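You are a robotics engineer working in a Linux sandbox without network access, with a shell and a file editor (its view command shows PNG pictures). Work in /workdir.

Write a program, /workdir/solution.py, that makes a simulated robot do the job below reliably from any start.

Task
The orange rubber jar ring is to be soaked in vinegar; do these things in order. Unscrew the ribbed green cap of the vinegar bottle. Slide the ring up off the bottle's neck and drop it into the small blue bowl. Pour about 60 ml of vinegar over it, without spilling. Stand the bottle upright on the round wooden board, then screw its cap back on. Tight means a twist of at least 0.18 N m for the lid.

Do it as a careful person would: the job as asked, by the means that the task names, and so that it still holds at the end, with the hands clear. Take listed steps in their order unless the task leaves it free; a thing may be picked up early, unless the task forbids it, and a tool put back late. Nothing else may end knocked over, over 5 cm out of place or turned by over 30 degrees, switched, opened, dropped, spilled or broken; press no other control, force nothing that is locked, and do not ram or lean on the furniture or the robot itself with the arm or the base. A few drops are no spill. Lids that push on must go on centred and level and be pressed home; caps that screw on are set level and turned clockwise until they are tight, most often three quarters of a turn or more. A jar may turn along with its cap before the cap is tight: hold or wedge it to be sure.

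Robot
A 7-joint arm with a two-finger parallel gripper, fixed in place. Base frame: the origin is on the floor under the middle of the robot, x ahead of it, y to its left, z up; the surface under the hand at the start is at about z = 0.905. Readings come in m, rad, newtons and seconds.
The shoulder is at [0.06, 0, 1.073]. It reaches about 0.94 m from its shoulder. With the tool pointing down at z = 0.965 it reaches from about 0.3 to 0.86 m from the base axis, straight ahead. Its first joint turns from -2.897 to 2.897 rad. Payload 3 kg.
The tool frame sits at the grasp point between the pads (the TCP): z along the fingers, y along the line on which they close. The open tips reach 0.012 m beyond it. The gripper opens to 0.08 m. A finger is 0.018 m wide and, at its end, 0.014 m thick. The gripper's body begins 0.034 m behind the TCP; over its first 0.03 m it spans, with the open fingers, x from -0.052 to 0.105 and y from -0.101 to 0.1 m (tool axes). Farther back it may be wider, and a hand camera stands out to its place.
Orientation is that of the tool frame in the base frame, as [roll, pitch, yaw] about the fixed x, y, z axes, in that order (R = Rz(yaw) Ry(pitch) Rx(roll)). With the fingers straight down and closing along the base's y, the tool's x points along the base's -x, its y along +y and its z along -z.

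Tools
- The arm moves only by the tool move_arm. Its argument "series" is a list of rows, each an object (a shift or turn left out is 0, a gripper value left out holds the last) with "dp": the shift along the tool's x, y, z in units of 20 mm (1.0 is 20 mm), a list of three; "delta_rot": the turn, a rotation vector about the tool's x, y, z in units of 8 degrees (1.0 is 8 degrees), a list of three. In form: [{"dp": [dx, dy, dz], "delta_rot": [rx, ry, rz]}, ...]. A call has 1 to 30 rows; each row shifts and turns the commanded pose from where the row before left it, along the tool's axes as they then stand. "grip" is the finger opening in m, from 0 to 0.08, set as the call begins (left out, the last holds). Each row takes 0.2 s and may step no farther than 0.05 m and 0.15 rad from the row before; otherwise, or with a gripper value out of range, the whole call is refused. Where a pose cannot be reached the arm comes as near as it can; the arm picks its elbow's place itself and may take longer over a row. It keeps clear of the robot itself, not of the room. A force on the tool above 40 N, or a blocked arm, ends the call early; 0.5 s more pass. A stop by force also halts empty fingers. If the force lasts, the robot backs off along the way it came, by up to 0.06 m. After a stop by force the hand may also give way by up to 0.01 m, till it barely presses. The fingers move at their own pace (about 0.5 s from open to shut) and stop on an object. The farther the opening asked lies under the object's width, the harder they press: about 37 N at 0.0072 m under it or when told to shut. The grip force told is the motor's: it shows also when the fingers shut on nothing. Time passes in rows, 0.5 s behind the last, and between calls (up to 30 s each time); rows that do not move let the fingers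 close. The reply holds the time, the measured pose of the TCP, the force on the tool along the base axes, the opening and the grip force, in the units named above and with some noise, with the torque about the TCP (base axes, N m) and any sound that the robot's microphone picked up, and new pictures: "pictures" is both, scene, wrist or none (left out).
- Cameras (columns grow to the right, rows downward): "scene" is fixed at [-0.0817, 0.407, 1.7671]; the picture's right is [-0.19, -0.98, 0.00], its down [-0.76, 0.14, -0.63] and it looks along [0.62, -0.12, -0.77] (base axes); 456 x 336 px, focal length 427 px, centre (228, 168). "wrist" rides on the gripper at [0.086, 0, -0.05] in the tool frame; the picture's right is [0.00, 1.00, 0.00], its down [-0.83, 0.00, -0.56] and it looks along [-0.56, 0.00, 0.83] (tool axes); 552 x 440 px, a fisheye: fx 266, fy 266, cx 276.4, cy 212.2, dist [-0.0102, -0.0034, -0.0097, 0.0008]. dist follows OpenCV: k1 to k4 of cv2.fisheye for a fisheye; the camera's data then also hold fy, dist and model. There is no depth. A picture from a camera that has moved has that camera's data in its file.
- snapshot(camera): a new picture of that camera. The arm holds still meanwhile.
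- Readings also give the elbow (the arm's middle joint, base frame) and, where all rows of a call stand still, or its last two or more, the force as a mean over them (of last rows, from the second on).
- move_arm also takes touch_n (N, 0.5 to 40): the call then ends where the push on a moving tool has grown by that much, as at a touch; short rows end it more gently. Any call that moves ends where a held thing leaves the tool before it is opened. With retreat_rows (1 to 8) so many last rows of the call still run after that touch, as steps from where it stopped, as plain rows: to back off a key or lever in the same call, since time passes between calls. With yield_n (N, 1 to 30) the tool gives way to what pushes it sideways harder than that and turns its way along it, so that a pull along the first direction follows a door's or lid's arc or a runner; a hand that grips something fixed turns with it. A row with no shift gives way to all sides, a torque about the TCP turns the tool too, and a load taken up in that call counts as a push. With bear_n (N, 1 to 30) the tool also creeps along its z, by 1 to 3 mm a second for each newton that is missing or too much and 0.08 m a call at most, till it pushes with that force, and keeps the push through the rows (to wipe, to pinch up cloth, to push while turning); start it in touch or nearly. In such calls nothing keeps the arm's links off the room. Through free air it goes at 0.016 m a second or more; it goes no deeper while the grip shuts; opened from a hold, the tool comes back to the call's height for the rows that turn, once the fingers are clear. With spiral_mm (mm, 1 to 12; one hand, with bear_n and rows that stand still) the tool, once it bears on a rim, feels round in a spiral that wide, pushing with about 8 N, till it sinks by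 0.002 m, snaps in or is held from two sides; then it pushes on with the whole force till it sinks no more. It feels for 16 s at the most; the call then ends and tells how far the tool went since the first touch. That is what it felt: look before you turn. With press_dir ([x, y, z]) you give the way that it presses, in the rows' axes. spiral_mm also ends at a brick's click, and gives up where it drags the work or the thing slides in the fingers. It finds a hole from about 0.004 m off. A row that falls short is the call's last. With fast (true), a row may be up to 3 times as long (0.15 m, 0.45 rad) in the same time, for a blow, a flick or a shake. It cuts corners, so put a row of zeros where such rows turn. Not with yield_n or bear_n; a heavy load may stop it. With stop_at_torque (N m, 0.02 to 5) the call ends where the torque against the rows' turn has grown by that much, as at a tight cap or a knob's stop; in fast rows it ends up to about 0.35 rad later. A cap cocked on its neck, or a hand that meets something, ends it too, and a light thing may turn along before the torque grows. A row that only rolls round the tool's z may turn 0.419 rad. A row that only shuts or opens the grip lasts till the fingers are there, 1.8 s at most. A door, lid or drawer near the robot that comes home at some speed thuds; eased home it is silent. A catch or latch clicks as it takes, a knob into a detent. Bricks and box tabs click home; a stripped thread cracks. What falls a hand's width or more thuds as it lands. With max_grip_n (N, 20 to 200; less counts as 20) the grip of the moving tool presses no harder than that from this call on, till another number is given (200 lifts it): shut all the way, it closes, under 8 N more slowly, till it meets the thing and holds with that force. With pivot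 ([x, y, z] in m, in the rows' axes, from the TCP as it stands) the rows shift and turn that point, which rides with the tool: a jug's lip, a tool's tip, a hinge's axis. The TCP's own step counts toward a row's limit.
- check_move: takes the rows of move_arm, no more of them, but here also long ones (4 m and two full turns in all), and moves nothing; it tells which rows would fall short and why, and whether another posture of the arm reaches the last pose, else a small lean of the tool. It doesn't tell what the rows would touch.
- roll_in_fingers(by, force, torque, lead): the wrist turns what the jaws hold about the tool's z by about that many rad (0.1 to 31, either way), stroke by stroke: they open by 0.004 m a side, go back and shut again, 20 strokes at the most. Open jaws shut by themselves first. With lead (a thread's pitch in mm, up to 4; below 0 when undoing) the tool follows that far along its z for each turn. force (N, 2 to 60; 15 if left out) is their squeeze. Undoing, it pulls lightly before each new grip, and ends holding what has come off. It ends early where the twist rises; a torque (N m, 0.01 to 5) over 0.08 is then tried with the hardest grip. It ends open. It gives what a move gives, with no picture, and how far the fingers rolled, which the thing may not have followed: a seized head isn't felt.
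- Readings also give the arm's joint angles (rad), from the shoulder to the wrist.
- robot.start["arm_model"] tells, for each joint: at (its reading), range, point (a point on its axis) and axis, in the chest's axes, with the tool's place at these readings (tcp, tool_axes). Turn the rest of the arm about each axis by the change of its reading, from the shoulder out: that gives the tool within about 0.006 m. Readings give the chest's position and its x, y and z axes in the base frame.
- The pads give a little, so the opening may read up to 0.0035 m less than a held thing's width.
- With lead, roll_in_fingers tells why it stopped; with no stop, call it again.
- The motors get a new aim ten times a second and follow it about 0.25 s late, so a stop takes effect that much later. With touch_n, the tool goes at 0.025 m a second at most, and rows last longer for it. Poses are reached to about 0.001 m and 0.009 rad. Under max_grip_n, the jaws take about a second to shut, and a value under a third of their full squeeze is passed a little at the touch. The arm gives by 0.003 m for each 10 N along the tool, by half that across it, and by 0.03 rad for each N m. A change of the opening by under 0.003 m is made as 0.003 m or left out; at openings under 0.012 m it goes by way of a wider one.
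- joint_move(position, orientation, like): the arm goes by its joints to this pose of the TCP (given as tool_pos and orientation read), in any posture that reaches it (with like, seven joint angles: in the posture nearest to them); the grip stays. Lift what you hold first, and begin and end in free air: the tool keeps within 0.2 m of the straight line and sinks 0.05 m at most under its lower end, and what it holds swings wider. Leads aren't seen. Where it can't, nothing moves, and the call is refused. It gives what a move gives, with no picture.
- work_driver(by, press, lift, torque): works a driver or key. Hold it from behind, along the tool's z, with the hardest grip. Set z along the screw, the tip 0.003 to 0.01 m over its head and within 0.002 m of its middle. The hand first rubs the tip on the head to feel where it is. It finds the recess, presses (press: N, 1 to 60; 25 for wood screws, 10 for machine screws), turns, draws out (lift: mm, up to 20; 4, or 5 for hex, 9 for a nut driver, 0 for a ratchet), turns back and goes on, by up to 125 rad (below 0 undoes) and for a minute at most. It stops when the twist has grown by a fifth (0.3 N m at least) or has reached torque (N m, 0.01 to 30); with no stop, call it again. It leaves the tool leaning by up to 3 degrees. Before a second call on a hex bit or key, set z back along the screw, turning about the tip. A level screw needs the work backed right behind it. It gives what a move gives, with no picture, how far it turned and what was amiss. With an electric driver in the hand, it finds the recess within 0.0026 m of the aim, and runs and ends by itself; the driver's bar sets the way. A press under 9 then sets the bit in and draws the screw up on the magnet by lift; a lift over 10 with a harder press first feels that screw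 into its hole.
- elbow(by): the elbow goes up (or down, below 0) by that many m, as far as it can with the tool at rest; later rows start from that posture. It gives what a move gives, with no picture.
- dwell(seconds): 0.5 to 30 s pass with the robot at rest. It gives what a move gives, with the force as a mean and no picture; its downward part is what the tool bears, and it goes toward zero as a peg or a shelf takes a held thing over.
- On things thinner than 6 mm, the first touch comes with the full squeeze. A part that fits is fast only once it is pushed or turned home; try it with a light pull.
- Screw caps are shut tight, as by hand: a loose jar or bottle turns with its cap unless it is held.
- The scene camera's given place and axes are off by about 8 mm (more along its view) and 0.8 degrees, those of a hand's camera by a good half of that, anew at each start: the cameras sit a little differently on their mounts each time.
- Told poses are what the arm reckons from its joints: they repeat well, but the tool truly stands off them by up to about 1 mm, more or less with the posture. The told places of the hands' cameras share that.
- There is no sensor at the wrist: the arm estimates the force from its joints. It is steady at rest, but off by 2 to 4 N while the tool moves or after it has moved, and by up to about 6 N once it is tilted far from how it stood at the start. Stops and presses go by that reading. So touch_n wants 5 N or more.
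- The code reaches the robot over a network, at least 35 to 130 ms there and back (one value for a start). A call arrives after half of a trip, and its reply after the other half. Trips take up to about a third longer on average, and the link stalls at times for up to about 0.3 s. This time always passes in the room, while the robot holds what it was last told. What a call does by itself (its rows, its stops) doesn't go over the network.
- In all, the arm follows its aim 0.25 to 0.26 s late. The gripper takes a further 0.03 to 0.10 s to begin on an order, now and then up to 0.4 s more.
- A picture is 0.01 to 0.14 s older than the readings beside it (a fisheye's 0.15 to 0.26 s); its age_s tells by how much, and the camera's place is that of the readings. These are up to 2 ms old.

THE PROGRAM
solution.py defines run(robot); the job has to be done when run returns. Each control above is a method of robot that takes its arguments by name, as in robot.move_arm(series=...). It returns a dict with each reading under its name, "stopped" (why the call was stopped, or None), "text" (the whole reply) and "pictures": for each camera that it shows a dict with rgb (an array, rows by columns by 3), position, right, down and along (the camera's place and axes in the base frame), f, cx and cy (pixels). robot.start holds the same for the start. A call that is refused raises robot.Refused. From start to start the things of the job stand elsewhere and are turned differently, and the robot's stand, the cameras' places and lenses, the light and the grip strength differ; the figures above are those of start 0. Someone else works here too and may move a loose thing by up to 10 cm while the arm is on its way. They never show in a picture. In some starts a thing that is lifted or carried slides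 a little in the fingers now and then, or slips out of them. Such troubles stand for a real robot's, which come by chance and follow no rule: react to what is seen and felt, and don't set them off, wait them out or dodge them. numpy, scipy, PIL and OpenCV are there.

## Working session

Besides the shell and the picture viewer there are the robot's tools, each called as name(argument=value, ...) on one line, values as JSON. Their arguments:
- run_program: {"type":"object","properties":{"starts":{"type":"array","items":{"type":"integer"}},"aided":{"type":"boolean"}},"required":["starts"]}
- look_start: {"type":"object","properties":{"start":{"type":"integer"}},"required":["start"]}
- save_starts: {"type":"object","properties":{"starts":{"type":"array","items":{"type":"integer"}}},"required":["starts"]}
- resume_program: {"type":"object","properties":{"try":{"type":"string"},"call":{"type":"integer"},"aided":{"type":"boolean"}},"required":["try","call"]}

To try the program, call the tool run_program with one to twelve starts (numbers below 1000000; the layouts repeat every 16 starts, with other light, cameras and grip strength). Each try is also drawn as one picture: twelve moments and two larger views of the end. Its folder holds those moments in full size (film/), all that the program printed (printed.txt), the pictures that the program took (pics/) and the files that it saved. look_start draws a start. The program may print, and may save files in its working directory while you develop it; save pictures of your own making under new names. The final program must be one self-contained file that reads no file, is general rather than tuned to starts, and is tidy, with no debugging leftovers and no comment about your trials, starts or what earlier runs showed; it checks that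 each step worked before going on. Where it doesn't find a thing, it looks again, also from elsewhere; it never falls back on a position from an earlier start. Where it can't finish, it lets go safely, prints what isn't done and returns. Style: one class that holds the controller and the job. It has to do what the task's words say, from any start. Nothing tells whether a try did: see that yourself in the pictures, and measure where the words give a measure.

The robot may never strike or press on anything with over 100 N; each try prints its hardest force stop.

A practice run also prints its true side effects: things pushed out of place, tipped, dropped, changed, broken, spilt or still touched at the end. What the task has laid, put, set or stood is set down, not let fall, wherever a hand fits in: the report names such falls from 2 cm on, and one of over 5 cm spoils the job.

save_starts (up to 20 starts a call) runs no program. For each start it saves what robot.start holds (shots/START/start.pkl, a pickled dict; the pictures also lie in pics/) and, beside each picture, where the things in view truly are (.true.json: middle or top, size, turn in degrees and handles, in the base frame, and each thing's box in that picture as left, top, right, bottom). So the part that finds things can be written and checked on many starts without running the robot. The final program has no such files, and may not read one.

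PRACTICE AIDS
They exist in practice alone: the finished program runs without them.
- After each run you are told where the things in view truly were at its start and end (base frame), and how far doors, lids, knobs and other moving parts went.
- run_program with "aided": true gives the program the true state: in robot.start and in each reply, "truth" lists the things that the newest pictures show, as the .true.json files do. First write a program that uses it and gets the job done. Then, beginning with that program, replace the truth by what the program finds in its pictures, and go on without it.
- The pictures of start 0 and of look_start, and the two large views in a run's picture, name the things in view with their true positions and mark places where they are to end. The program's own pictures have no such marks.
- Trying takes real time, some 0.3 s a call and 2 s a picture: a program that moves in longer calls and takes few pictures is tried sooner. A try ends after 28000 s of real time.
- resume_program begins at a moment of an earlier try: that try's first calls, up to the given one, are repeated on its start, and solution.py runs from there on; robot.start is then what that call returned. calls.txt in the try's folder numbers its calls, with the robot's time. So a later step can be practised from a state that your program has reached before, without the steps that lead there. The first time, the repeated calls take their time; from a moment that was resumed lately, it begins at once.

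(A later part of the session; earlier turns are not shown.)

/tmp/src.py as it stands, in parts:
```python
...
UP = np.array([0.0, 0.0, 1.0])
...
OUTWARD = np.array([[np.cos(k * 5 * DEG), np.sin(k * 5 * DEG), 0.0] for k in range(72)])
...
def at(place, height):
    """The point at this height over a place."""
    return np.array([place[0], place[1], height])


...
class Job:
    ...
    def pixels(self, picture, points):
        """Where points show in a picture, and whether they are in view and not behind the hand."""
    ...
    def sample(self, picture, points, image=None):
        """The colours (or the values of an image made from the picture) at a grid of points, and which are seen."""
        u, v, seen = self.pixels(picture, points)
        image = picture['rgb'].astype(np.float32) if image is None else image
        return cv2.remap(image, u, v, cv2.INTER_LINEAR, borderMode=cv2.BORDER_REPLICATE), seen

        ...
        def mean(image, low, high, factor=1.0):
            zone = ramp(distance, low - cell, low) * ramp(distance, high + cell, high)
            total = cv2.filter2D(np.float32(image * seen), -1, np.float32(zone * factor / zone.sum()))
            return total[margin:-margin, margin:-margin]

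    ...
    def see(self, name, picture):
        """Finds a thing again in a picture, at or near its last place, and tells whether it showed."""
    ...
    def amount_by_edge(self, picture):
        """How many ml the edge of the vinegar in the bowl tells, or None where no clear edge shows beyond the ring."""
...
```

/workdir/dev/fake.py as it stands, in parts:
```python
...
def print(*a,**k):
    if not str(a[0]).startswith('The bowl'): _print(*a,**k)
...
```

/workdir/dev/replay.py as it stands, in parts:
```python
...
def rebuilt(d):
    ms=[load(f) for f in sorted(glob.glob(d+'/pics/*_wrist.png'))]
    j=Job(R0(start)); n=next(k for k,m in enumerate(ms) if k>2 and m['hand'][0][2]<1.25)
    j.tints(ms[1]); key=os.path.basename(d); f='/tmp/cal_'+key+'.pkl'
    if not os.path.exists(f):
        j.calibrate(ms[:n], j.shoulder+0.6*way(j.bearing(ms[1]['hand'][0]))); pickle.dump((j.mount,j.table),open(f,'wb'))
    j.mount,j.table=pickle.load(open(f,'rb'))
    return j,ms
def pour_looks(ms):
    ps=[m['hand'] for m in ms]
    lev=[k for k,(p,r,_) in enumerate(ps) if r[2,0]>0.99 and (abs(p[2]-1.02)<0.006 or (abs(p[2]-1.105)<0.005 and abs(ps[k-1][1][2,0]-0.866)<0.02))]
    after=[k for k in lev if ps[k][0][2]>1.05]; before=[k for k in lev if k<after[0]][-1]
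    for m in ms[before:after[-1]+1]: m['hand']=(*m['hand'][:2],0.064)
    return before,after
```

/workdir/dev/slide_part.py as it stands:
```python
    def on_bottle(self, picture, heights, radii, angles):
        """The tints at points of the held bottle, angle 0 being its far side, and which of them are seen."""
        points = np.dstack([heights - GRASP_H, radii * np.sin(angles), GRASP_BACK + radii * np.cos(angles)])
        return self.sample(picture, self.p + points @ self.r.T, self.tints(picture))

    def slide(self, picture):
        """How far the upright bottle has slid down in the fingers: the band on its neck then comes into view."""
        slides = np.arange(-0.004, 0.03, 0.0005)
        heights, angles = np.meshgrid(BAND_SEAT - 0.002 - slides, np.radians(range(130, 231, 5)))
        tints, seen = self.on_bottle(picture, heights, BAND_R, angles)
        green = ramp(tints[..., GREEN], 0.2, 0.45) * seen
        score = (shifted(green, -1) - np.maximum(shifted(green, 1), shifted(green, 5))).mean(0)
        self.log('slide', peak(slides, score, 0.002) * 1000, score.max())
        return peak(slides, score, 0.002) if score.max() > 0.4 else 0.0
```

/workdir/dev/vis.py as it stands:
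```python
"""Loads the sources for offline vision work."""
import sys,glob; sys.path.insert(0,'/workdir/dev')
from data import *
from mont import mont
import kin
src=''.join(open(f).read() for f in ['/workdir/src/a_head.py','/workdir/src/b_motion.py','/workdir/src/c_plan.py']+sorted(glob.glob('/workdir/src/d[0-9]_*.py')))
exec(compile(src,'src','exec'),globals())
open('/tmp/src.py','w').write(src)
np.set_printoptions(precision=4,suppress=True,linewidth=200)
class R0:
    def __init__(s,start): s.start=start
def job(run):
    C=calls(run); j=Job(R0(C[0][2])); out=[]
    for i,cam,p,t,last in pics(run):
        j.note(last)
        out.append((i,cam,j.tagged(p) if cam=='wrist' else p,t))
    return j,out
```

```bash
cd /workdir; sed -n 860,1160p solution.py
```

```text
    def free_places(self):
        """Places on the bare table, best first: away from the things and well within reach."""
        def merit(place):
            gap = min(apart(place, other) - radius for _, other, radius, _ in self.obstacles())
            return min(gap, 0.15) - 0.5 * max(0.0, abs(apart(place, self.shoulder) - 0.57) - 0.08) - 0.05 * apart(
                place, self.p)
        return sorted(self.bare, key=merit, reverse=True)[:30]

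    # ------------------------------------------------------------------ coming to things

    def come_to(self, name, paths_at, meant, lead=()):
        """Goes to the best of the paths at a thing and looks at it there; follows the thing if it has been moved.

        The look is taken after the path's poses named in lead. Gives the path's index and the picture.
        """
        for _ in range(4):
            place = self.place[name]
            paths = paths_at(place)
            index = self.travel(paths, meant)
            if index is None:
                raise RuntimeError(f'there is no way to get at the {name}')
            self.go(*(paths[index][k] for k in lead))
            picture = self.look()
            seen = self.see(name, picture)
            if seen and apart(self.place[name], place) < MOVED:
                return index, picture
            if lead:
                self.go(paths[index][0])
            if not seen:
                self.shunned.append(self.r)
                self.search(name)
        raise RuntimeError(f'the {name} does not stay where it was seen')

    def check_still(self, name):
        """Looks once more that a thing is where it was, and gives the picture."""
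        place, picture = self.place[name], self.look()
        if not self.see(name, picture) or apart(self.place[name], place) > MOVED:
            raise RuntimeError(f'the {name} is no longer where it was')
        return picture

    def close_in(self, name, peek, *poses):
        """Goes from the peek through poses where the bottle hides a thing; goes back to look if it seems moved."""
        self.go(*poses, step=0.03)
        if self.seems_moved(name):
            self.go(*poses[-2::-1], peek, step=0.03)
            self.check_still(name)
            self.go(*poses, step=0.03)

    def side_headings(self, place, sides=(1, -1)):
        return self.bearing(place) + np.radians([side * angle for side in sides for angle in range(20, 121, 10)])

    def put_down(self):
        """Sets what the hand holds on a free place of the table and draws the hand away."""
        name = self.held
        if name == 'cap':
            tilt, roll, height = *self.lean[:2], cap_hold(self.lean[0])
        else:
            tilt, roll, height = (90 * DEG, 0.0, GRASP_H) if name == 'bottle' else (0.0, 0.0, self.ring_at[2] + RING_R)
        for place in self.free_places():
            paths = [[(place + UP * (height + rise), attitude(heading, tilt, roll)) for rise in (0.07, 0.012, 0.0)]
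                     for heading in np.radians(range(-180, 180, 15))]
            index = self.travel(paths, ('table',))
            if index is not None:
                break
        else:
            raise RuntimeError(f'there is no free place for the {name}')
        self.sink_to(paths[index][1])
        self.lower(0.045)
        self.shift(0.001 * UP)
        self.held = None
        self.mark(name, self.p)
        self.withdraw()

    def withdraw(self):
        """Opens the fingers and draws them back and up."""
        self.grip(min(0.08, self.width + 0.008))
        self.grip(0.08)
        self.shift(-0.015 * self.r[:, 2])
        self.shift(0.05 * UP - 0.04 * at(self.r[:, 2], 0.0), step=0.025)

    # ------------------------------------------------------------------ the cap

    def cap_paths(self, seat, lean, sense):
        """Ways to a cap whose lower edge is at seat: a swing above it to see it from three sides, the way down, and
        a stroke about its axis, counter-clockwise for sense 1. On the table (sense 0) there is no stroke."""
        tilt, roll, stroke = lean
        centre = seat + UP * cap_hold(tilt)
        swing = sense * stroke or 80 * DEG
        paths = []
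        for middle in self.bearing(seat) + np.radians(range(-40, 41, 5) if tilt and sense else range(-180, 180, 15)):
            headings = middle + swing * np.linspace(-0.5, 0.5, 9)
            rs = [attitude(heading, tilt, roll) for heading in headings]
            hovers = [(centre + 0.06 * UP - 0.05 * np.sin(tilt) * way(heading), r) for heading, r in zip(headings, rs)]
            paths.append(hovers[::-2] + [(centre + 0.03 * UP, rs[0])] + [(centre, r) for r in rs[:9 if sense else 1]])
        return paths

    def choose_lean(self, sense):
        """The most upright way of holding the cap (tilt, roll, stroke) that the arm has room for at the bottle."""
        costs = []
        for lean in np.radians(LEANS):
            ranked = self.rate(self.cap_paths(self.place['bottle'] + UP * CAP_SEAT, lean, sense), ('bottle',))
            costs.append(ranked[0][0] if ranked else np.inf)
            if costs[-1] < 1.25:
                break
        if not np.isfinite(min(costs)):
            raise RuntimeError('the top of the bottle is out of reach')
        return np.radians(LEANS[int(np.argmin(costs))])

    def aim_at(self, name, sense):
        """Fixes the axis of the cap or the neck and comes close over it. Gives the pose that holds the cap there."""
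        def paths_at(place):
            return self.cap_paths(place + UP * (CAP_SEAT if name == 'bottle' else 0.0), self.lean, sense)

        index, picture = self.come_to(name, paths_at, (name, 'table'))
        path, pictures, places = paths_at(self.place[name])[index], [picture], [self.place[name]]
        for hovers in (path[1:3], path[3:5]):
            self.go(*hovers)
            pictures.append(self.check_still(name))
            places.append(self.place[name])
        self.place[name] = np.median(places, axis=0)
        self.fix_axis(name, pictures)
        path = paths_at(self.place[name])[index]
        self.go_exactly(path[5])
        return path[6]

    def pinch_cap(self, pose):
        self.go_exactly(pose)
        self.swung = 0.0
        if abs(self.grip(0.0) - 2 * CAP_R) > 0.004:
            raise RuntimeError('the fingers missed the cap')

    def take_cap(self, name, sense):
        """Pinches the cap, which is on the bottle or stands by itself, for turning it in this sense."""
        self.grip(0.08)
        self.lean = self.choose_lean(sense)
        self.pinch_cap(self.aim_at(name, sense if name == 'bottle' else 0))

    def press(self, newtons, angle=0.0):
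        """Turns the hand about the bottle's axis, and moves it so as to stay on that axis and press this hard.

        Tells whether it went all the way.
        """
        p, r = self.aim
        move = at(0.5 * (self.place['bottle'] - self.p), (self.reply['ft_force'][2] - newtons) / STIFFNESS)
        whole = self.go((p + move, turn(UP * angle) @ r), swing=0.1, pressing=True)
        self.swung += abs(unturn(self.aim[1] @ r.T)[2])
        return whole

    def unload(self):
        self.go((self.p, self.aim[1]))

    def regrip(self, sense, rise):
        """Lets go of the cap, swings back and pinches the cap anew, so much over its tight height."""
        self.unload()
        self.grip(0.06)
        self.place['bottle'] = at(self.p, self.place['bottle'][2])
        hold, r, pictures = UP * (CAP_SEAT + cap_hold(self.lean[0]) + rise), self.aim[1], []
        for share in (0.0, 0.5, 1.0):
            self.go((self.place['bottle'] + hold, turn(-sense * UP * self.swung * share) @ r))
            pictures.append(self.look())
        self.fix_axis('bottle', pictures)
        self.pinch_cap((self.place['bottle'] + hold, self.aim[1]))

    def twist(self, sense, newtons, enough):
        """Turns the pinched cap under a press, stroke by stroke, until enough(angle, rise, twists felt) holds.

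        The press makes the bottle's foot grip what it stands on; it is eased where the arm stops at its limit of
        force. Gives the cap's rise and the twists.
        """
        stroke = self.lean[2]
        part = stroke / np.ceil(stroke / (35 * DEG))
        push, rise, twists = newtons, 0.0, []
        while not enough(len(twists) * part, rise, twists):
            if push < 0.75 * newtons:
                raise RuntimeError('the arm keeps stopping at the cap')
            if self.swung + part > stroke + 5 * DEG:
                self.regrip(sense, 0.001 if newtons == HARD else THREAD_RISE)
            for _ in range(8):
                if abs(self.reply['ft_force'][2] - push) > 3:
                    self.press(push)
            height = self.p[2]
            if self.press(push, sense * part):
                rise += self.p[2] - height
                twists.append(-sense * np.dot(self.reply['torque'], self.r[:, 2]) / self.r[2, 2])
            else:
                push -= 2.0
        return rise, twists

    def unscrew(self):
        self.take_cap('bottle', 1)
        self.twist(1, HARD, lambda angle, rise, _: angle > (130 if rise > 0.0009 else 395) * DEG)
        self.twist(1, GENTLE, lambda angle, *_: angle > 260 * DEG)
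        self.unload()
        self.mark('bottle', self.p)
        self.held, self.marks = 'cap', ('ring', 'band')
        self.shift(0.03 * UP, step=0.006)
        aside = 0.015 * self.r[:, 1]
        self.shift(aside)
        picture = self.look()
        stayed, came = (self.shows('ring', picture, self.place['bottle'] + UP * RING_SEAT + shift)
                        for shift in (0.0, 0.027 * UP + aside))
        if came > stayed:
            self.held, self.marks = None, ('cap', 'ring')
            self.shift(-aside)
            raise RuntimeError('the bottle turned with its cap')
        self.shift(0.03 * UP - 0.04 * way(self.bearing(self.p)))

    def probe_paths(self, place):
        """Ways to a look straight down at the cap, and from there with one fingertip to just over its middle."""
        rs = [attitude(heading, 0.0) for heading in np.radians(range(-180, 180, 15))]
        offsets = ([-0.086, 0, -0.1], [0, 0.047, -0.06], [0, 0.047, -0.038])
        return [[(place + r @ offset, r) for offset in offsets] for r in rs]

    def roll_over(self, headings):
        """Pinches the cap with the hand leaning one way and sets it down leaning the other. Gives the heading taken."""
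        stations = ((44, 0.08), (44, 0.017), (44, 0.04), (6, 0.04), (-32, 0.04), (-32, 0.028), (-32, 0.08))
        paths = [[(self.place['cap'] + UP * height, attitude(heading, tilt * DEG)) for tilt, height in stations]
                 for heading in headings]
        index = self.travel(paths, ('cap', 'table'))
        if index is None:
            raise RuntimeError('there is no way to roll the cap over')
        _, grasp, *swing, low, away = paths[index]
        self.sink_to(grasp)
        self.pinch_cap(grasp)
        self.go(*swing, step=0.01)
        self.go(low, step=0.0015, touch_n=6)
        self.grip(2 * CAP_R + 0.005)
        self.go(away, step=0.01)
        return headings[index]

    def right_cap(self):
        """Rolls the cap over, a quarter turn at a time, until a fingertip set on it meets its top."""
        rolled = None
        for _ in range(8):
            self.grip(0.08)
            index, picture = self.come_to('cap', self.probe_paths, ('cap', 'table'))
            axis = self.lying_axis(picture)
            if axis is not None:
                rolled = self.roll_over([way_round for way_round in (axis, axis + np.pi)
                                         if rolled is None or np.cos(way_round - rolled) >= 0])
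                continue
            _, above, near = self.probe_paths(self.place['cap'])[index]
            self.go(above)
            self.go_exactly(near)
            upright = self.lower(0.017)
            self.go(above)
            if upright:
                return
            rolled = self.roll_over(np.radians(range(-180, 180, 15)))
        raise RuntimeError('the cap does not come to stand')

    def seek_cap(self):
        """Finds a cap that has left the fingers: on the neck, or else on the table, where it is set upright."""
        if self.shows('cap', self.look(), self.place['bottle'] + UP * (CAP_SEAT + 0.01)) >= 1:
            self.marks = ('cap',)
            del self.place['cap']
        else:
            self.right_cap()
        self.fallen.remove('cap')

    def uncap(self):
        if 'cap' in self.fallen:
            self.seek_cap()
        if 'cap' in self.marks:
            self.unscrew()
        if self.held == 'cap':
            self.put_down()
        if not self.see('cap', self.look()):
            self.fallen.add('cap')
            raise RuntimeError('the cap is not where it was set down')

    def seat_cap(self):
        """Lowers the held cap over the neck. Where it meets the lip instead, it tries close by in a widening spiral."""
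        centre, r = self.aim_at('bottle', -1)
        self.go((centre + 0.022 * UP, r))
        for k in range(36):
            self.go_exactly((at(centre + 0.0006 * np.sqrt(k) * way(2.4 * k), self.aim[0][2]), r))
            self.lower(self.aim[0][2] - centre[2] + 0.006)
            if self.p[2] < centre[2] + 0.009:
                self.held, self.marks, self.swung = None, ('cap',), 0.0
                self.place['bottle'] = at(self.p, self.place['bottle'][2])
                del self.place['cap']
                return
            self.shift(0.003 * UP)
        raise RuntimeError('the cap does not go over the neck')

    def recap(self):
        if 'cap' in self.fallen:
            self.seek_cap()
        if 'cap' in self.marks:
            self.take_cap('bottle', -1)
        else:
            if self.held != 'cap':
                self.take_cap('cap', -1)
                self.held = 'cap'
                self.shift(0.07 * UP, step=0.02)
            self.seat_cap()

        def tight(twists):
            """Whether the last twists felt are well above those of the free thread."""
```

```bash
cd /workdir; sed -n 1160,1445p solution.py
```

```text
            """Whether the last twists felt are well above those of the free thread."""
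            return len(twists) >= 6 and np.mean(twists[-3:]) > np.mean(free + twists[:3]) + 0.14

        first_rise, free = self.twist(-1, GENTLE, lambda angle, *_: angle > 95 * DEG)
        rise, twists = self.twist(-1, HARD, lambda angle, _, felt: angle > (295 if tight(felt) else 595) * DEG)
        self.unload()
        self.place['bottle'] = at(self.p, self.place['bottle'][2])
        self.withdraw()
        if not tight(twists) and first_rise + rise > -THREAD_RISE / 2:
            raise RuntimeError('the cap neither sank nor grew tight')

    # ------------------------------------------------------------------ the ring

    def slide_paths(self, place):
        """Ways of the hand, on its side and nearly level, down beside the neck, in to the ring's wall, and up.

        The last bit in goes upward: pinched at its own height, the tilted ring would wedge on the bottle's shoulder.
        """
        rs = [attitude(self.bearing(place) + side * DEG, 76 * DEG, roll * DEG)
              for side in range(-120, 121, 15) for roll in (90, -90)]
        stations = ((0.02, 0.13), (0.02, 0.085), (0.02, 0.0), (0.001, 0.0), (-0.002, 0.0075), (0.001, 0.02),
                    (0.001, 0.1))
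        return [[(place + UP * (RING_SEAT + rise) - r @ BY_FACES - back * r[:, 2], r) for back, rise in stations]
                for r in rs]

    def pinch_ring(self, ring_at, *poses):
        """Shuts the fingers on the ring's wall and lifts it through these poses."""
        self.marks = ('band',)
        if not LEAST_WIDTH['ring'] < self.grip(0.0) < 0.013:
            self.fallen.add('ring')
            raise RuntimeError('the fingers missed the ring')
        self.held, self.ring_at = 'ring', ring_at
        self.go(*poses, step=0.01)

    def fetch_ring(self):
        """Slides the ring up off the neck, or picks it up from where it has fallen."""
        self.grip(0.026)
        index, picture = self.come_to('bottle', self.slide_paths, ('bottle',))
        if 'ring' in self.fallen and self.shows('ring', picture, self.place['bottle'] + UP * RING_SEAT) < 0.9:
            self.pick_ring()
            return
        self.sink_to(self.slide_paths(self.place['bottle'])[index][1])
        self.check_still('bottle')
        beside, under, grasp, *lift = self.slide_paths(self.place['bottle'])[index][2:]
        self.sink_to(beside)
        self.go_exactly(beside)
        self.go(under, grasp, step=0.004)
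        self.pinch_ring(BY_FACES, *lift)

    def pick_ring(self):
        def paths_at(place):
            rs = [attitude(heading, 0.0) for heading in np.radians(range(-180, 180, 15))]
            return [[(place + UP * (0.0015 + rise) - r @ BY_EDGES, r) for rise in (0.13, 0.012, 0.0)] for r in rs]

        self.search('ring')
        index, _ = self.come_to('ring', paths_at, ('table',))
        hover, low, _ = paths_at(self.place['ring'])[index]
        self.sink_to(low)
        self.lower(0.02)
        self.shift(0.0015 * UP)
        self.pinch_ring(BY_EDGES, hover)

    def drop_paths(self, place):
        """Ways to a look down into the bowl, and from there to where the held ring hangs inside its rim.

        A tilted ring lands on its far edge and falls back toward the hand, so it is let go beyond the middle.
        """
        tilt = 45 * DEG * (self.ring_at[1] == 0)
        rs = [attitude(heading * DEG, tilt, roll * DEG) for heading in range(-180, 180, 15) for roll in (90, -90)]
        return [[(place + at(0.011 * r[:, 2], height) - r @ self.ring_at, r) for height in (0.2, 0.115, 0.061)]
                for r in rs]

    def drop_ring(self):
        index, _ = self.come_to('bowl', self.drop_paths, ('bowl',))
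        self.go(self.drop_paths(self.place['bowl'])[index][1], step=0.025)
        self.check_still('bowl')
        hover, above, low = self.drop_paths(self.place['bowl'])[index]
        self.sink_to(low)
        self.held, self.place['ring'] = None, self.place['bowl']
        self.fallen.add('ring')
        self.grip(0.026)
        self.go(above, hover, step=0.02)

    def ring_in_bowl(self):
        _, picture = self.come_to('bowl', self.drop_paths, ('bowl',))
        return self.spot('ring', [picture], self.place['bowl'] + 0.01 * UP, 0.025)[1] >= 1

    def move_ring(self):
        if self.held != 'ring':
            if 'ring' in self.fallen and self.ring_in_bowl():
                return
            self.fetch_ring()
        self.drop_ring()
        if not self.ring_in_bowl():
            raise RuntimeError('the ring is not in the bowl')

    # ------------------------------------------------------------------ the bottle

    def side_paths(self, place, sides=(1, -1)):
        """Ways of the level hand down along the bottle, in to its axis, and up again."""
        stations = ((0.03, 0.31), (0.015, 0.26), (0.015, 0.205), (0.015, GRASP_H), (GRASP_BACK, GRASP_H),
                    (GRASP_BACK, GRASP_H + 0.1))
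        return [[(place + UP * rise - back * way(heading), attitude(heading, 90 * DEG)) for back, rise in stations]
                for heading in self.side_headings(place, sides)]

    def peek(self, place, heading, sense):
        """Two poses beside a place: the held bottle upright, and tipped so that the camera sees past it."""
        hand = at(place + 0.132 * sense * way(heading + 90 * DEG) - 0.11 * way(heading), self.table + 0.2)
        return [(hand, attitude(heading, 90 * DEG, sense * tip * DEG)) for tip in (0, 30)]

    def pour_paths(self, place):
        """Rolls that tip the held bottle's mouth over the bowl, in either sense and from every side."""
        paths = []
        for sense, heading in itertools.product((1, -1), self.side_headings(place)):
            hand = at(place + 0.132 * sense * way(heading + 90 * DEG) - GRASP_BACK * way(heading), self.table + 0.125)
            paths.append(self.peek(place, heading, sense) + [
                (hand + UP * rise, attitude(heading, 90 * DEG, sense * tip))
                for tip, rise in ((35 * DEG, 0.04), (READY_TIP, 0.0), (80 * DEG, 0.0), (LAST_TIP, 0.0))])
        return paths

    def stand_paths(self, place):
        """Ways to set the held bottle down on the board and draw the hand away."""
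        paths = []
        for sense, heading in itertools.product((1, -1), self.side_headings(place)):
            hand, r = place + UP * (BOARD_H + GRASP_H) - GRASP_BACK * way(heading), attitude(heading, 90 * DEG)
            stations = ((0.0, 0.07), (0.0, 0.032), (0.0, 0.0), (0.055, 0.05), (0.055, 0.18))
            paths.append(self.peek(place, heading, sense)
                         + [(hand + UP * rise - back * way(heading), r) for back, rise in stations])
        return paths

    def grasp_side(self):
        """The side (1 or -1) from which the hand holds the bottle best all the way: taking, pouring and standing."""
        costs = {1: 0.0, -1: 0.0}
        for paths, meant, self.held in ((self.pour_paths(self.place['bowl']), ('bowl',), 'bottle'),
                                        (self.stand_paths(self.place['board']), ('board', 'table'), 'bottle'),
                                        (self.side_paths(self.place['bottle']), ('bottle',), None)):
            ranked = self.rate(paths, meant)
            for side in costs:
                costs[side] += min([cost for cost, _, q, _ in ranked if side * q[4] > 0.5], default=100.0)
        return min(costs, key=costs.get)

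    def take_bottle(self):
        """Brings the open fingers down on either side of the bottle, looking as they go, and lifts it."""
        sides = (self.grasp_side(),)
        self.grip(0.08)
        index, _ = self.come_to('bottle', lambda place: self.side_paths(place, sides), ('bottle',))
        for station in (1, 2):
            self.sink_to(self.side_paths(self.place['bottle'], sides)[index][station])
            self.check_still('bottle')
        beside, grasp = self.side_paths(self.place['bottle'], sides)[index][3:5]
        self.sink_to(beside)
        self.go_exactly(grasp)
        if abs(self.grip(0.0) - 2 * BOTTLE_R) > 0.005:
            raise RuntimeError('the fingers missed the bottle')
        if self.tip is None:
            self.full = self.amount_in_bottle(self.look())
        self.held = 'bottle'
        self.shift(0.08 * UP, step=0.016)

    def measure(self, picture, upright):
        """Finds how many ml have been poured, by this picture of the bowl and a look at the bottle held upright.

        The middle one of several measures counts: the bowl's tint (twice, as the steadiest), the edge of the pool,
        the fall of the level in the bottle (too much if it has slid in the fingers), and what the tilt led to expect.
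        """
        self.go(upright)
        if self.tip is None:
            self.dry_tint, self.tip = self.floor_tint(picture), running_tip(self.full or LEVELS[2, -1])
            return
        by_tint = np.interp(self.dry_tint - self.floor_tint(picture), FILLS[3], FILLS[0])
        left = self.full and self.amount_in_bottle(self.look())
        amounts = [by_tint, by_tint, self.amount_by_edge(picture), left and self.full - left, self.poured]
        self.poured = np.median([amount for amount in amounts if amount is not None])

    def run_out(self, amount, ready, further):
        """Tips the bottle till the wrist, which sticks a little, reads the tilt that lets so many ml more run out."""
        hand, r = ready
        sense, kept = np.sign(unturn(r.T @ further[1])[2]), kept_at(self.tip)
        tip = running_tip(kept - amount)
        for extra in np.radians([-6, 0.1, 0.25, 0.4, 0.55]):
            self.go((hand, r @ turn([0, 0, sense * (tip + extra - READY_TIP)])))
            if np.arccos(self.r[2, 0]) > tip - 0.15 * DEG:
                break
        self.note(self.robot.dwell(seconds=9))
        self.tip = np.arccos(self.r[2, 0])
        self.poured += kept - kept_at(self.tip)
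        self.go(ready)

    def pour(self):
        """Lets a good half of what is missing run out each time, and measures in between."""
        if self.held != 'bottle':
            self.take_bottle()
        index, picture = self.come_to('bowl', self.pour_paths, ('bowl',), lead=(1,))
        for _ in range(12):
            upright, peek, near, ready, further, _ = self.pour_paths(self.place['bowl'])[index]
            self.measure(picture, upright)
            if self.poured > WANTED_ML - 6:
                print(f'The bowl holds about {self.poured:.0f} ml.')
                return
            self.go(peek)
            self.close_in('bowl', peek, near, ready)
            self.run_out(max(5.0, 0.6 * (WANTED_ML - self.poured)), ready, further)
            self.go(near, peek, step=0.03)
            picture = self.check_still('bowl')
        raise RuntimeError('too little vinegar comes')

    def stand_bottle(self):
        if self.held != 'bottle':
            self.take_bottle()
        index, _ = self.come_to('board', self.stand_paths, ('board', 'table'), lead=(1,))
        upright, peek, above, low, _, _, away = self.stand_paths(self.place['board'])[index]
        self.close_in('board', peek, upright, above, low)
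        if not self.lower(0.04, 8):
            raise RuntimeError('the bottle did not meet the board')
        self.held, self.place['bottle'] = None, self.place['board'] + UP * BOARD_H
        self.withdraw()
        self.go(away)
        self.check_standing()

    def check_standing(self):
        picture = self.look()
        self.see('board', picture)
        if not self.see('bottle', picture):
            self.search('bottle')
        if apart(self.place['bottle'], self.place['board']) > BOARD_R - BOTTLE_R:
            raise RuntimeError('the bottle is not well on the board')

    def leave(self):
        self.check_standing()
        self.shift(0.04 * UP - 0.06 * way(self.bearing(self.p)))

    # ------------------------------------------------------------------ the job

    def recover(self):
        """Brings the hand into free air after a step went wrong, with what it still holds and the bottle upright."""
        self.note(self.robot.dwell(seconds=0.5))
        if self.held == 'bottle':
            heading = np.arctan2(self.r[1, 2], self.r[0, 2])
            self.go((at(self.p, max(self.p[2], self.table + 0.2)), attitude(heading, 90 * DEG)))
        elif self.held:
            self.shift(0.04 * UP)
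        else:
            self.unload()
            if self.width > LEAST_WIDTH['cap'] and self.reply['grasp_force'] > 15:
                self.lower(0.07, step=0.002)
            self.withdraw()

    def let_go(self):
        """Leaves the hand empty and clear of things."""
        self.recover()
        if self.held:
            self.put_down()

    def attempt(self, step, tries):
        """Does a step, and takes it up again where it goes wrong. Tells whether it got done."""
        self.shunned = []
        for k in range(tries):
            try:
                if k:
                    self.recover()
                step()
                return True
            except (RuntimeError, ValueError, self.robot.Refused) as trouble:
                print(f'Trouble: {trouble}.')
                self.aim = (self.p, self.r)
                self.shunned.append(self.r)
        return False

    def work(self):
        steps = [('find the things', self.survey),
                 ('unscrew the cap', self.uncap),
                 ('slide the ring off the neck and drop it into the bowl', self.move_ring),
                 ('pour 60 ml of vinegar over the ring', self.pour),
                 ('stand the bottle on the board', self.stand_bottle),
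                 ('screw the cap back on', self.recap),
                 ('leave the capped bottle standing on the board', self.leave)]
        for k, (_, step) in enumerate(steps):
            if not self.attempt(step, 8):
                self.attempt(self.let_go, 2)
                print('Not done: ' + '; '.join(words for words, _ in steps[k:]) + '.')
                return
        print('The job is done.')


def run(robot):
    Job(robot).work()
```

```bash
cd /workdir; ls runs | tail -15; ls runs/053_414 runs/053_414/pics 2>/dev/null | head -120 | tr '\n' ' '; echo; cat dev/t_pools.py; cat dev/t_check.py
```

```text
052_start409
052_start410
052_start411
053_start412
053_start413
053_start414
053_start415
053_start416
053_start417
053_start418
053_start419
053_start420
053_start421
053_start422
053_start423

from replay import *
tiles=[]
for pre in sys.argv[1:]:
  for d in sorted(glob.glob(f'/workdir/runs/{pre}*')):
    j,ms=rebuilt(d); before,after=pour_looks(ms)
    k=after[-1]-1
    p,r,_=ms[k]['hand']; side=r[:,0]*[1,1,0]; side/=np.linalg.norm(side)
    j.place={'bowl':at(p+0.132*side+0.11*r[:,2],j.table)}; j.see('bowl',ms[k])
    b=j.place['bowl']; cam=np.array(ms[k]['position']); f=(b-cam)*[1,1,0]; f/=np.linalg.norm(f); s=np.cross(f,UP)
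    g=np.arange(-0.075,0.075,0.0003333)[:450]; U,V=np.meshgrid(g,-g)
    pts=b+UP*0.0255+U[...,None]*s+V[...,None]*f
    rgb,_=j.sample(ms[k],pts,ms[k]['rgb'].astype(np.float32))
    im=Image.fromarray(np.uint8(np.clip(rgb*1.3,0,255))); dr=ImageDraw.Draw(im)
    R=0.0441/0.0003333
    for a in np.radians(range(0,360,10)): x,y=225+R*np.cos(a),225+R*np.sin(a); dr.ellipse((x-1,y-1,x+1,y+1),fill=(0,255,255))
    dr.text((4,4),os.path.basename(d)+' table %.4f'%j.table,fill=(255,255,0)); tiles.append(np.array(im))
while len(tiles)%4: tiles.append(tiles[0]*0)
Image.fromarray(np.vstack([np.hstack(tiles[k:k+4]) for k in range(0,len(tiles),4)])).save('/tmp/m.png')
from replay import *
tiles=[]
for pre in sys.argv[1:]:
  for d in sorted(glob.glob(f'/workdir/runs/{pre}*')):
    j,ms=rebuilt(d); before,after=pour_looks(ms); out=[]
    def level(k,corr):
        j.p,j.r,j.width=ms[k]['hand']; s=j.slide(ms[k]) if corr else 0
        j.p=j.p-s*j.r[:,0]; return j.amount_in_bottle(ms[k]) or 0,s,L['level'][1]
    full=level(before,0)
    peeks=[k for k in range(before,after[-1]) if abs(ms[k]['hand'][1][2,0]-0.866)<0.02]
    def bowl(k):
        p,r,_=ms[k]['hand']; side=r[:,0]*[1,1,0]; side/=np.linalg.norm(side)
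        j.place={'bowl':at(p+0.132*side+0.11*r[:,2],j.table)}; assert j.see('bowl',ms[k]); return j.floor_tint(ms[k]),j.amount_by_edge(ms[k])
    dry=bowl(peeks[0])[0]
    for k in after:
        t,e=bowl(k-1); a,s,sc=level(k,1); raw=level(k,0)[0]
        out.append('[tint %.0f edge %s level %.0f (raw %.0f slide %.0f s%.2f)]'%(np.interp(dry-t,FILLS[3],FILLS[0]),e and round(e),full[0]-a,full[0]-raw,s*1000,sc))
    text='%s full %.0f s%.2f %s'%(os.path.basename(d),full[0],full[2],' '.join(out))
    print(text,'|',open(d+'/printed.txt').read().split('about ')[-1][:5])
    im=Image.fromarray(np.hstack([ms[before]['rgb'][100:,140:412],ms[after[-1]]['rgb'][100:,140:412],ms[after[-1]-1]['rgb'][100:]])); ImageDraw.Draw(im).text((4,4),os.path.basename(d),fill=(255,255,0))
    tiles.append(np.array(im.resize((877,272))))
if len(tiles)%2: tiles.append(tiles[0]*0)
Image.fromarray(np.vstack([np.hstack(tiles[k:k+2]) for k in range(0,len(tiles),2)])).save('/tmp/m.png')
```

```bash
cd /workdir/dev; PYTHONPATH=. python3 t_check.py 053_start414 053_start417 053_start420 053_start413 | cut -c1-420; cat t_rounds.py; ls ../runs/053_start414; ls ../runs/053_start414/film; cat replay.py
```

```text
from replay import *
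rows=[]
for name in sys.argv[1:]:
    d='/workdir/runs/'+name
    j,ms=rebuilt(d); before,after=pour_looks(ms)
    tiles=[]
    for k in after[-2:]:
        p,r,_=ms[k-1]['hand']; side=r[:,0]*[1,1,0]; side/=np.linalg.norm(side)
        x=20 if r[2,1]>0 else 372
        a=ms[k-1]['rgb'][170:330,20:180]; b=ms[k-1]['rgb'][170:330,372:532]
        j.place={'bowl':at(p+0.132*side+0.11*r[:,2],j.table)}
        left=np.dot(j.place['bowl']-np.array(ms[k-1]['position']),ms[k-1]['right'])<0
        tiles.append(cv2.resize(a if left else b,(440,440),interpolation=cv2.INTER_CUBIC))
    tiles+=[cv2.resize(ms[k]['rgb'][100:420,116:436],(440,440),interpolation=cv2.INTER_CUBIC) for k in after[-2:]]
    rows.append(np.hstack(tiles))
Image.fromarray(np.vstack(rows)).save('/tmp/m.png')
calls.txt
film
film.png
pics
printed.txt
solution.py
00_0s.png
01_25s.png
02_53s.png
03_74s.png
04_95s.png
05_122s.png
06_152s.png
07_189s.png
08_232s.png
09_282s.png
10_332s.png
11_390s.png
"""Jobs rebuilt from the saved pictures of unaided tries."""
from vis import *
import json,os,textwrap
from PIL import Image, ImageDraw
exec(textwrap.dedent(open('/workdir/dev/slide_part.py').read())); Job.on_bottle=on_bottle; Job.slide=slide
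L={}; Job.log=lambda s,tag,*a:L.__setitem__(tag,a)
start=calls('044_start124')[0][2]
def load(f):
    m=json.load(open(f[:-4]+'.json')); m['rgb']=np.array(Image.open(f).convert('RGB')); m['file']=os.path.basename(f)
    A=np.array([m['right'],m['down'],m['along']]); T=np.array([[0,1,0],[-0.829,0,-0.559],[-0.559,0,0.829]])
    r=turn(unturn(A.T@T)); m['hand']=(np.array(m['position'])-r@[0.086,0,-0.05],r,0.08); return m
def rebuilt(d):
    ms=[load(f) for f in sorted(glob.glob(d+'/pics/*_wrist.png'))]
    j=Job(R0(start)); n=next(k for k,m in enumerate(ms) if k>2 and m['hand'][0][2]<1.25)
    j.tints(ms[1]); key=os.path.basename(d); f='/tmp/cal_'+key+'.pkl'
    if not os.path.exists(f):
        j.calibrate(ms[:n], j.shoulder+0.6*way(j.bearing(ms[1]['hand'][0]))); pickle.dump((j.mount,j.table),open(f,'wb'))
    j.mount,j.table=pickle.load(open(f,'rb'))
    return j,ms
def pour_looks(ms):
    ps=[m['hand'] for m in ms]
    lev=[k for k,(p,r,_) in enumerate(ps) if r[2,0]>0.99 and (abs(p[2]-1.02)<0.006 or (abs(p[2]-1.105)<0.005 and abs(ps[k-1][1][2,0]-0.866)<0.02))]
    after=[k for k in lev if ps[k][0][2]>1.05]; before=[k for k in lev if k<after[0]][-1]
    for m in ms[before:after[-1]+1]: m['hand']=(*m['hand'][:2],0.064)
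    return before,afterTraceback (most recent call last):
  File "/workdir/dev/t_check.py", line 1, in <module>
    from replay import *
  File "/workdir/dev/replay.py", line 2, in <module>
    from vis import *
  File "/workdir/dev/vis.py", line 4, in <module>
    from mont import mont
  File "/workdir/dev/mont.py", line 1, in <module>
    import sys,cv2,numpy as np
ModuleNotFoundError: No module named 'cv2'
```

```bash
cd /workdir/dev; python3 t_check.py 053_start414 053_start417 053_start420 053_start413 | cut -c1-420; python3 t_rounds.py 053_start414 053_start417 053_start420
```

```text
053_start414 full 432 s0.80 [tint 32 edge None level 36 (raw 37 slide 1 s0.87)] [tint 47 edge None level 50 (raw 52 slide 1 s0.78)] [tint 62 edge 40 level 65 (raw 66 slide 1 s0.88)] | 62 ml
053_start417 full 426 s0.58 [tint 32 edge None level 35 (raw 35 slide 0 s0.66)] [tint 39 edge None level 44 (raw 44 slide 0 s0.57)] [tint 55 edge 34 level 59 (raw 59 slide 0 s0.52)] | 55 ml
053_start420 full 406 s0.97 [tint 33 edge None level 38 (raw 38 slide 0 s0.96)] [tint 59 edge None level 52 (raw 52 slide 0 s0.94)] | 56 ml
053_start413 full 383 s0.71 [tint 30 edge None level 27 (raw 32 slide 2 s0.93)] [tint 50 edge 49 level 45 (raw 50 slide 2 s0.86)] [tint 55 edge 54 level 50 (raw 56 slide 2 s0.88)] | 55 ml
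```

View /tmp/m.png

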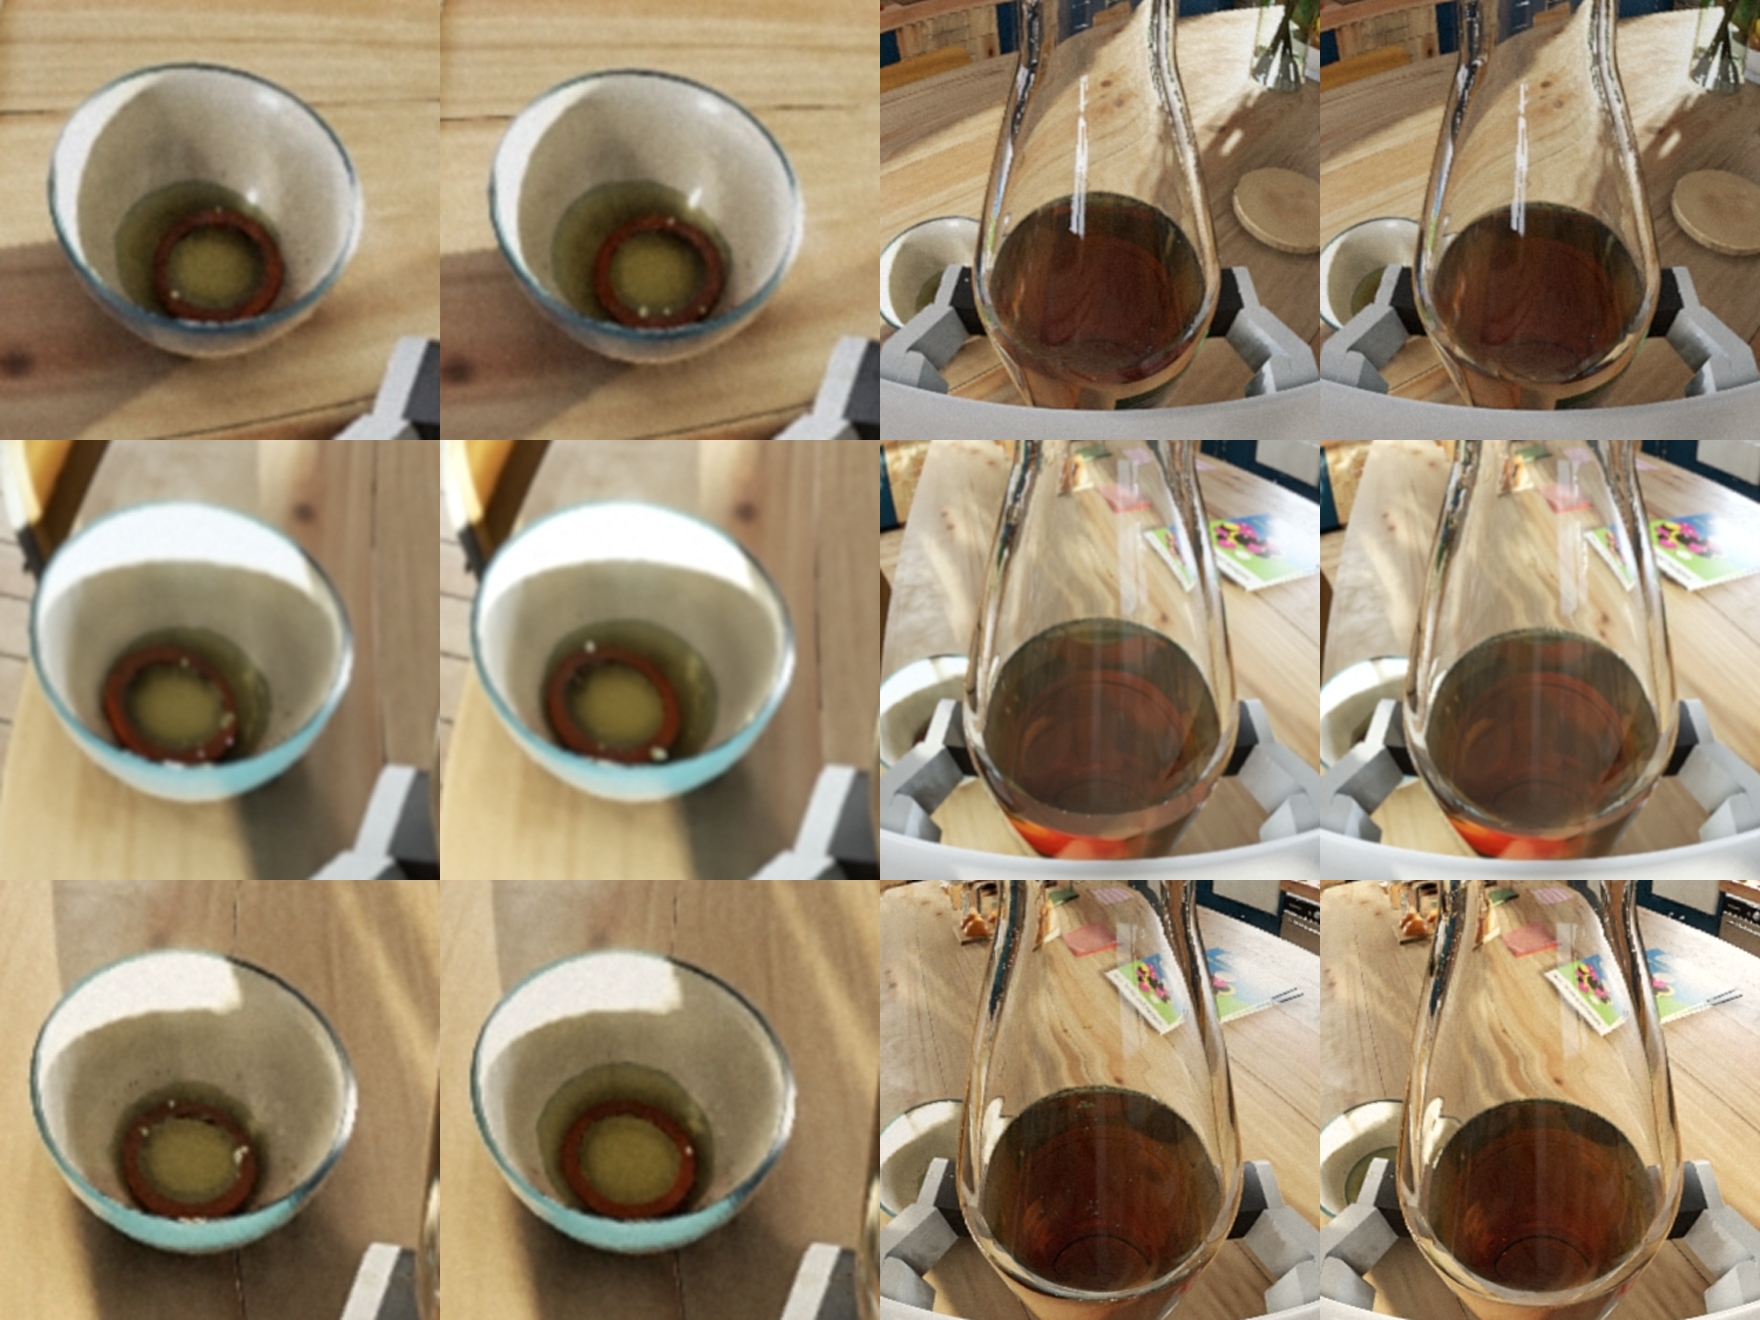

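```bash
cd /workdir/dev; cat > t_late.py <<'E'
from replay import *
rows=[]
for name in sys.argv[1:]:
    d='/workdir/runs/'+name
    j,ms=rebuilt(d); before,after=pour_looks(ms)
    k0=after[-1]-1
    p,r,_=ms[k0]['hand']; side=r[:,0]*[1,1,0]; side/=np.linalg.norm(side)
    j.place={'bowl':at(p+0.132*side+0.11*r[:,2],j.table)}; j.see('bowl',ms[k0]); b=j.place['bowl']
    cands=[]
    for k in range(k0,len(ms)):
        cam=np.array(ms[k]['position']); u,v,seen=j.pixels(ms[k],(b+UP*0.0255+0.044*OUTWARD)[None])
        ray=b-cam; steep=-ray[2]/np.linalg.norm(ray)
        if seen.mean()>0.8 and steep>0.6: cands.append((k,steep,np.linalg.norm(ray)))
    pick=[cands[0]]+sorted(cands[1:],key=lambda c:-c[1]**2/c[2])[:3]
    tiles=[]
    for k,steep,dist in pick:
        j.place['bowl']=b; j.see('bowl',ms[k]); c=j.place['bowl']
        g=np.arange(-0.075,0.075,0.0004)[:375]; U,V=np.meshgrid(g,-g)
        pts=c+UP*0.0255+U[...,None]*np.array([0,-1,0])+V[...,None]*np.array([1,0,0])
        rgb,_=j.sample(ms[k],pts,ms[k]['rgb'].astype(np.float32))
        im=Image.fromarray(np.uint8(np.clip(rgb*1.3,0,255))); dr=ImageDraw.Draw(im); R=0.0441/0.0004
        for a in np.radians(range(0,360,10)): x,y=187.5+R*np.cos(a),187.5+R*np.sin(a); dr.ellipse((x-1,y-1,x+1,y+1),fill=(0,255,255))
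        e=j.amount_by_edge(ms[k]); dr.text((4,4),f"{name} {ms[k]['file']} edge {e and round(e)}",fill=(255,255,0)); tiles.append(np.array(im))
        print(name,ms[k]['file'],round(steep,2),round(dist,2),e)
    while len(tiles)<4: tiles.append(tiles[0]*0)
    rows.append(np.hstack(tiles))
Image.fromarray(np.vstack(rows)).save('/tmp/m.png')
E
python3 t_late.py 053_start414 053_start417 053_start420 053_start413
```

```text
053_start414 203_wrist.png 0.83 0.33 39.626494385380205
053_start414 238_wrist.png 0.62 0.58 None
053_start414 236_wrist.png 0.61 0.58 None
053_start417 211_wrist.png 0.83 0.33 33.60632189290187
053_start417 246_wrist.png 0.61 0.59 None
053_start420 175_wrist.png 0.83 0.33 None
053_start420 190_wrist.png 0.67 0.59 52.95204454018858
053_start413 185_wrist.png 0.83 0.33 53.948928848954395
053_start413 223_wrist.png 0.68 0.53 61.03169997571526
053_start413 255_wrist.png 0.61 0.49 None
```

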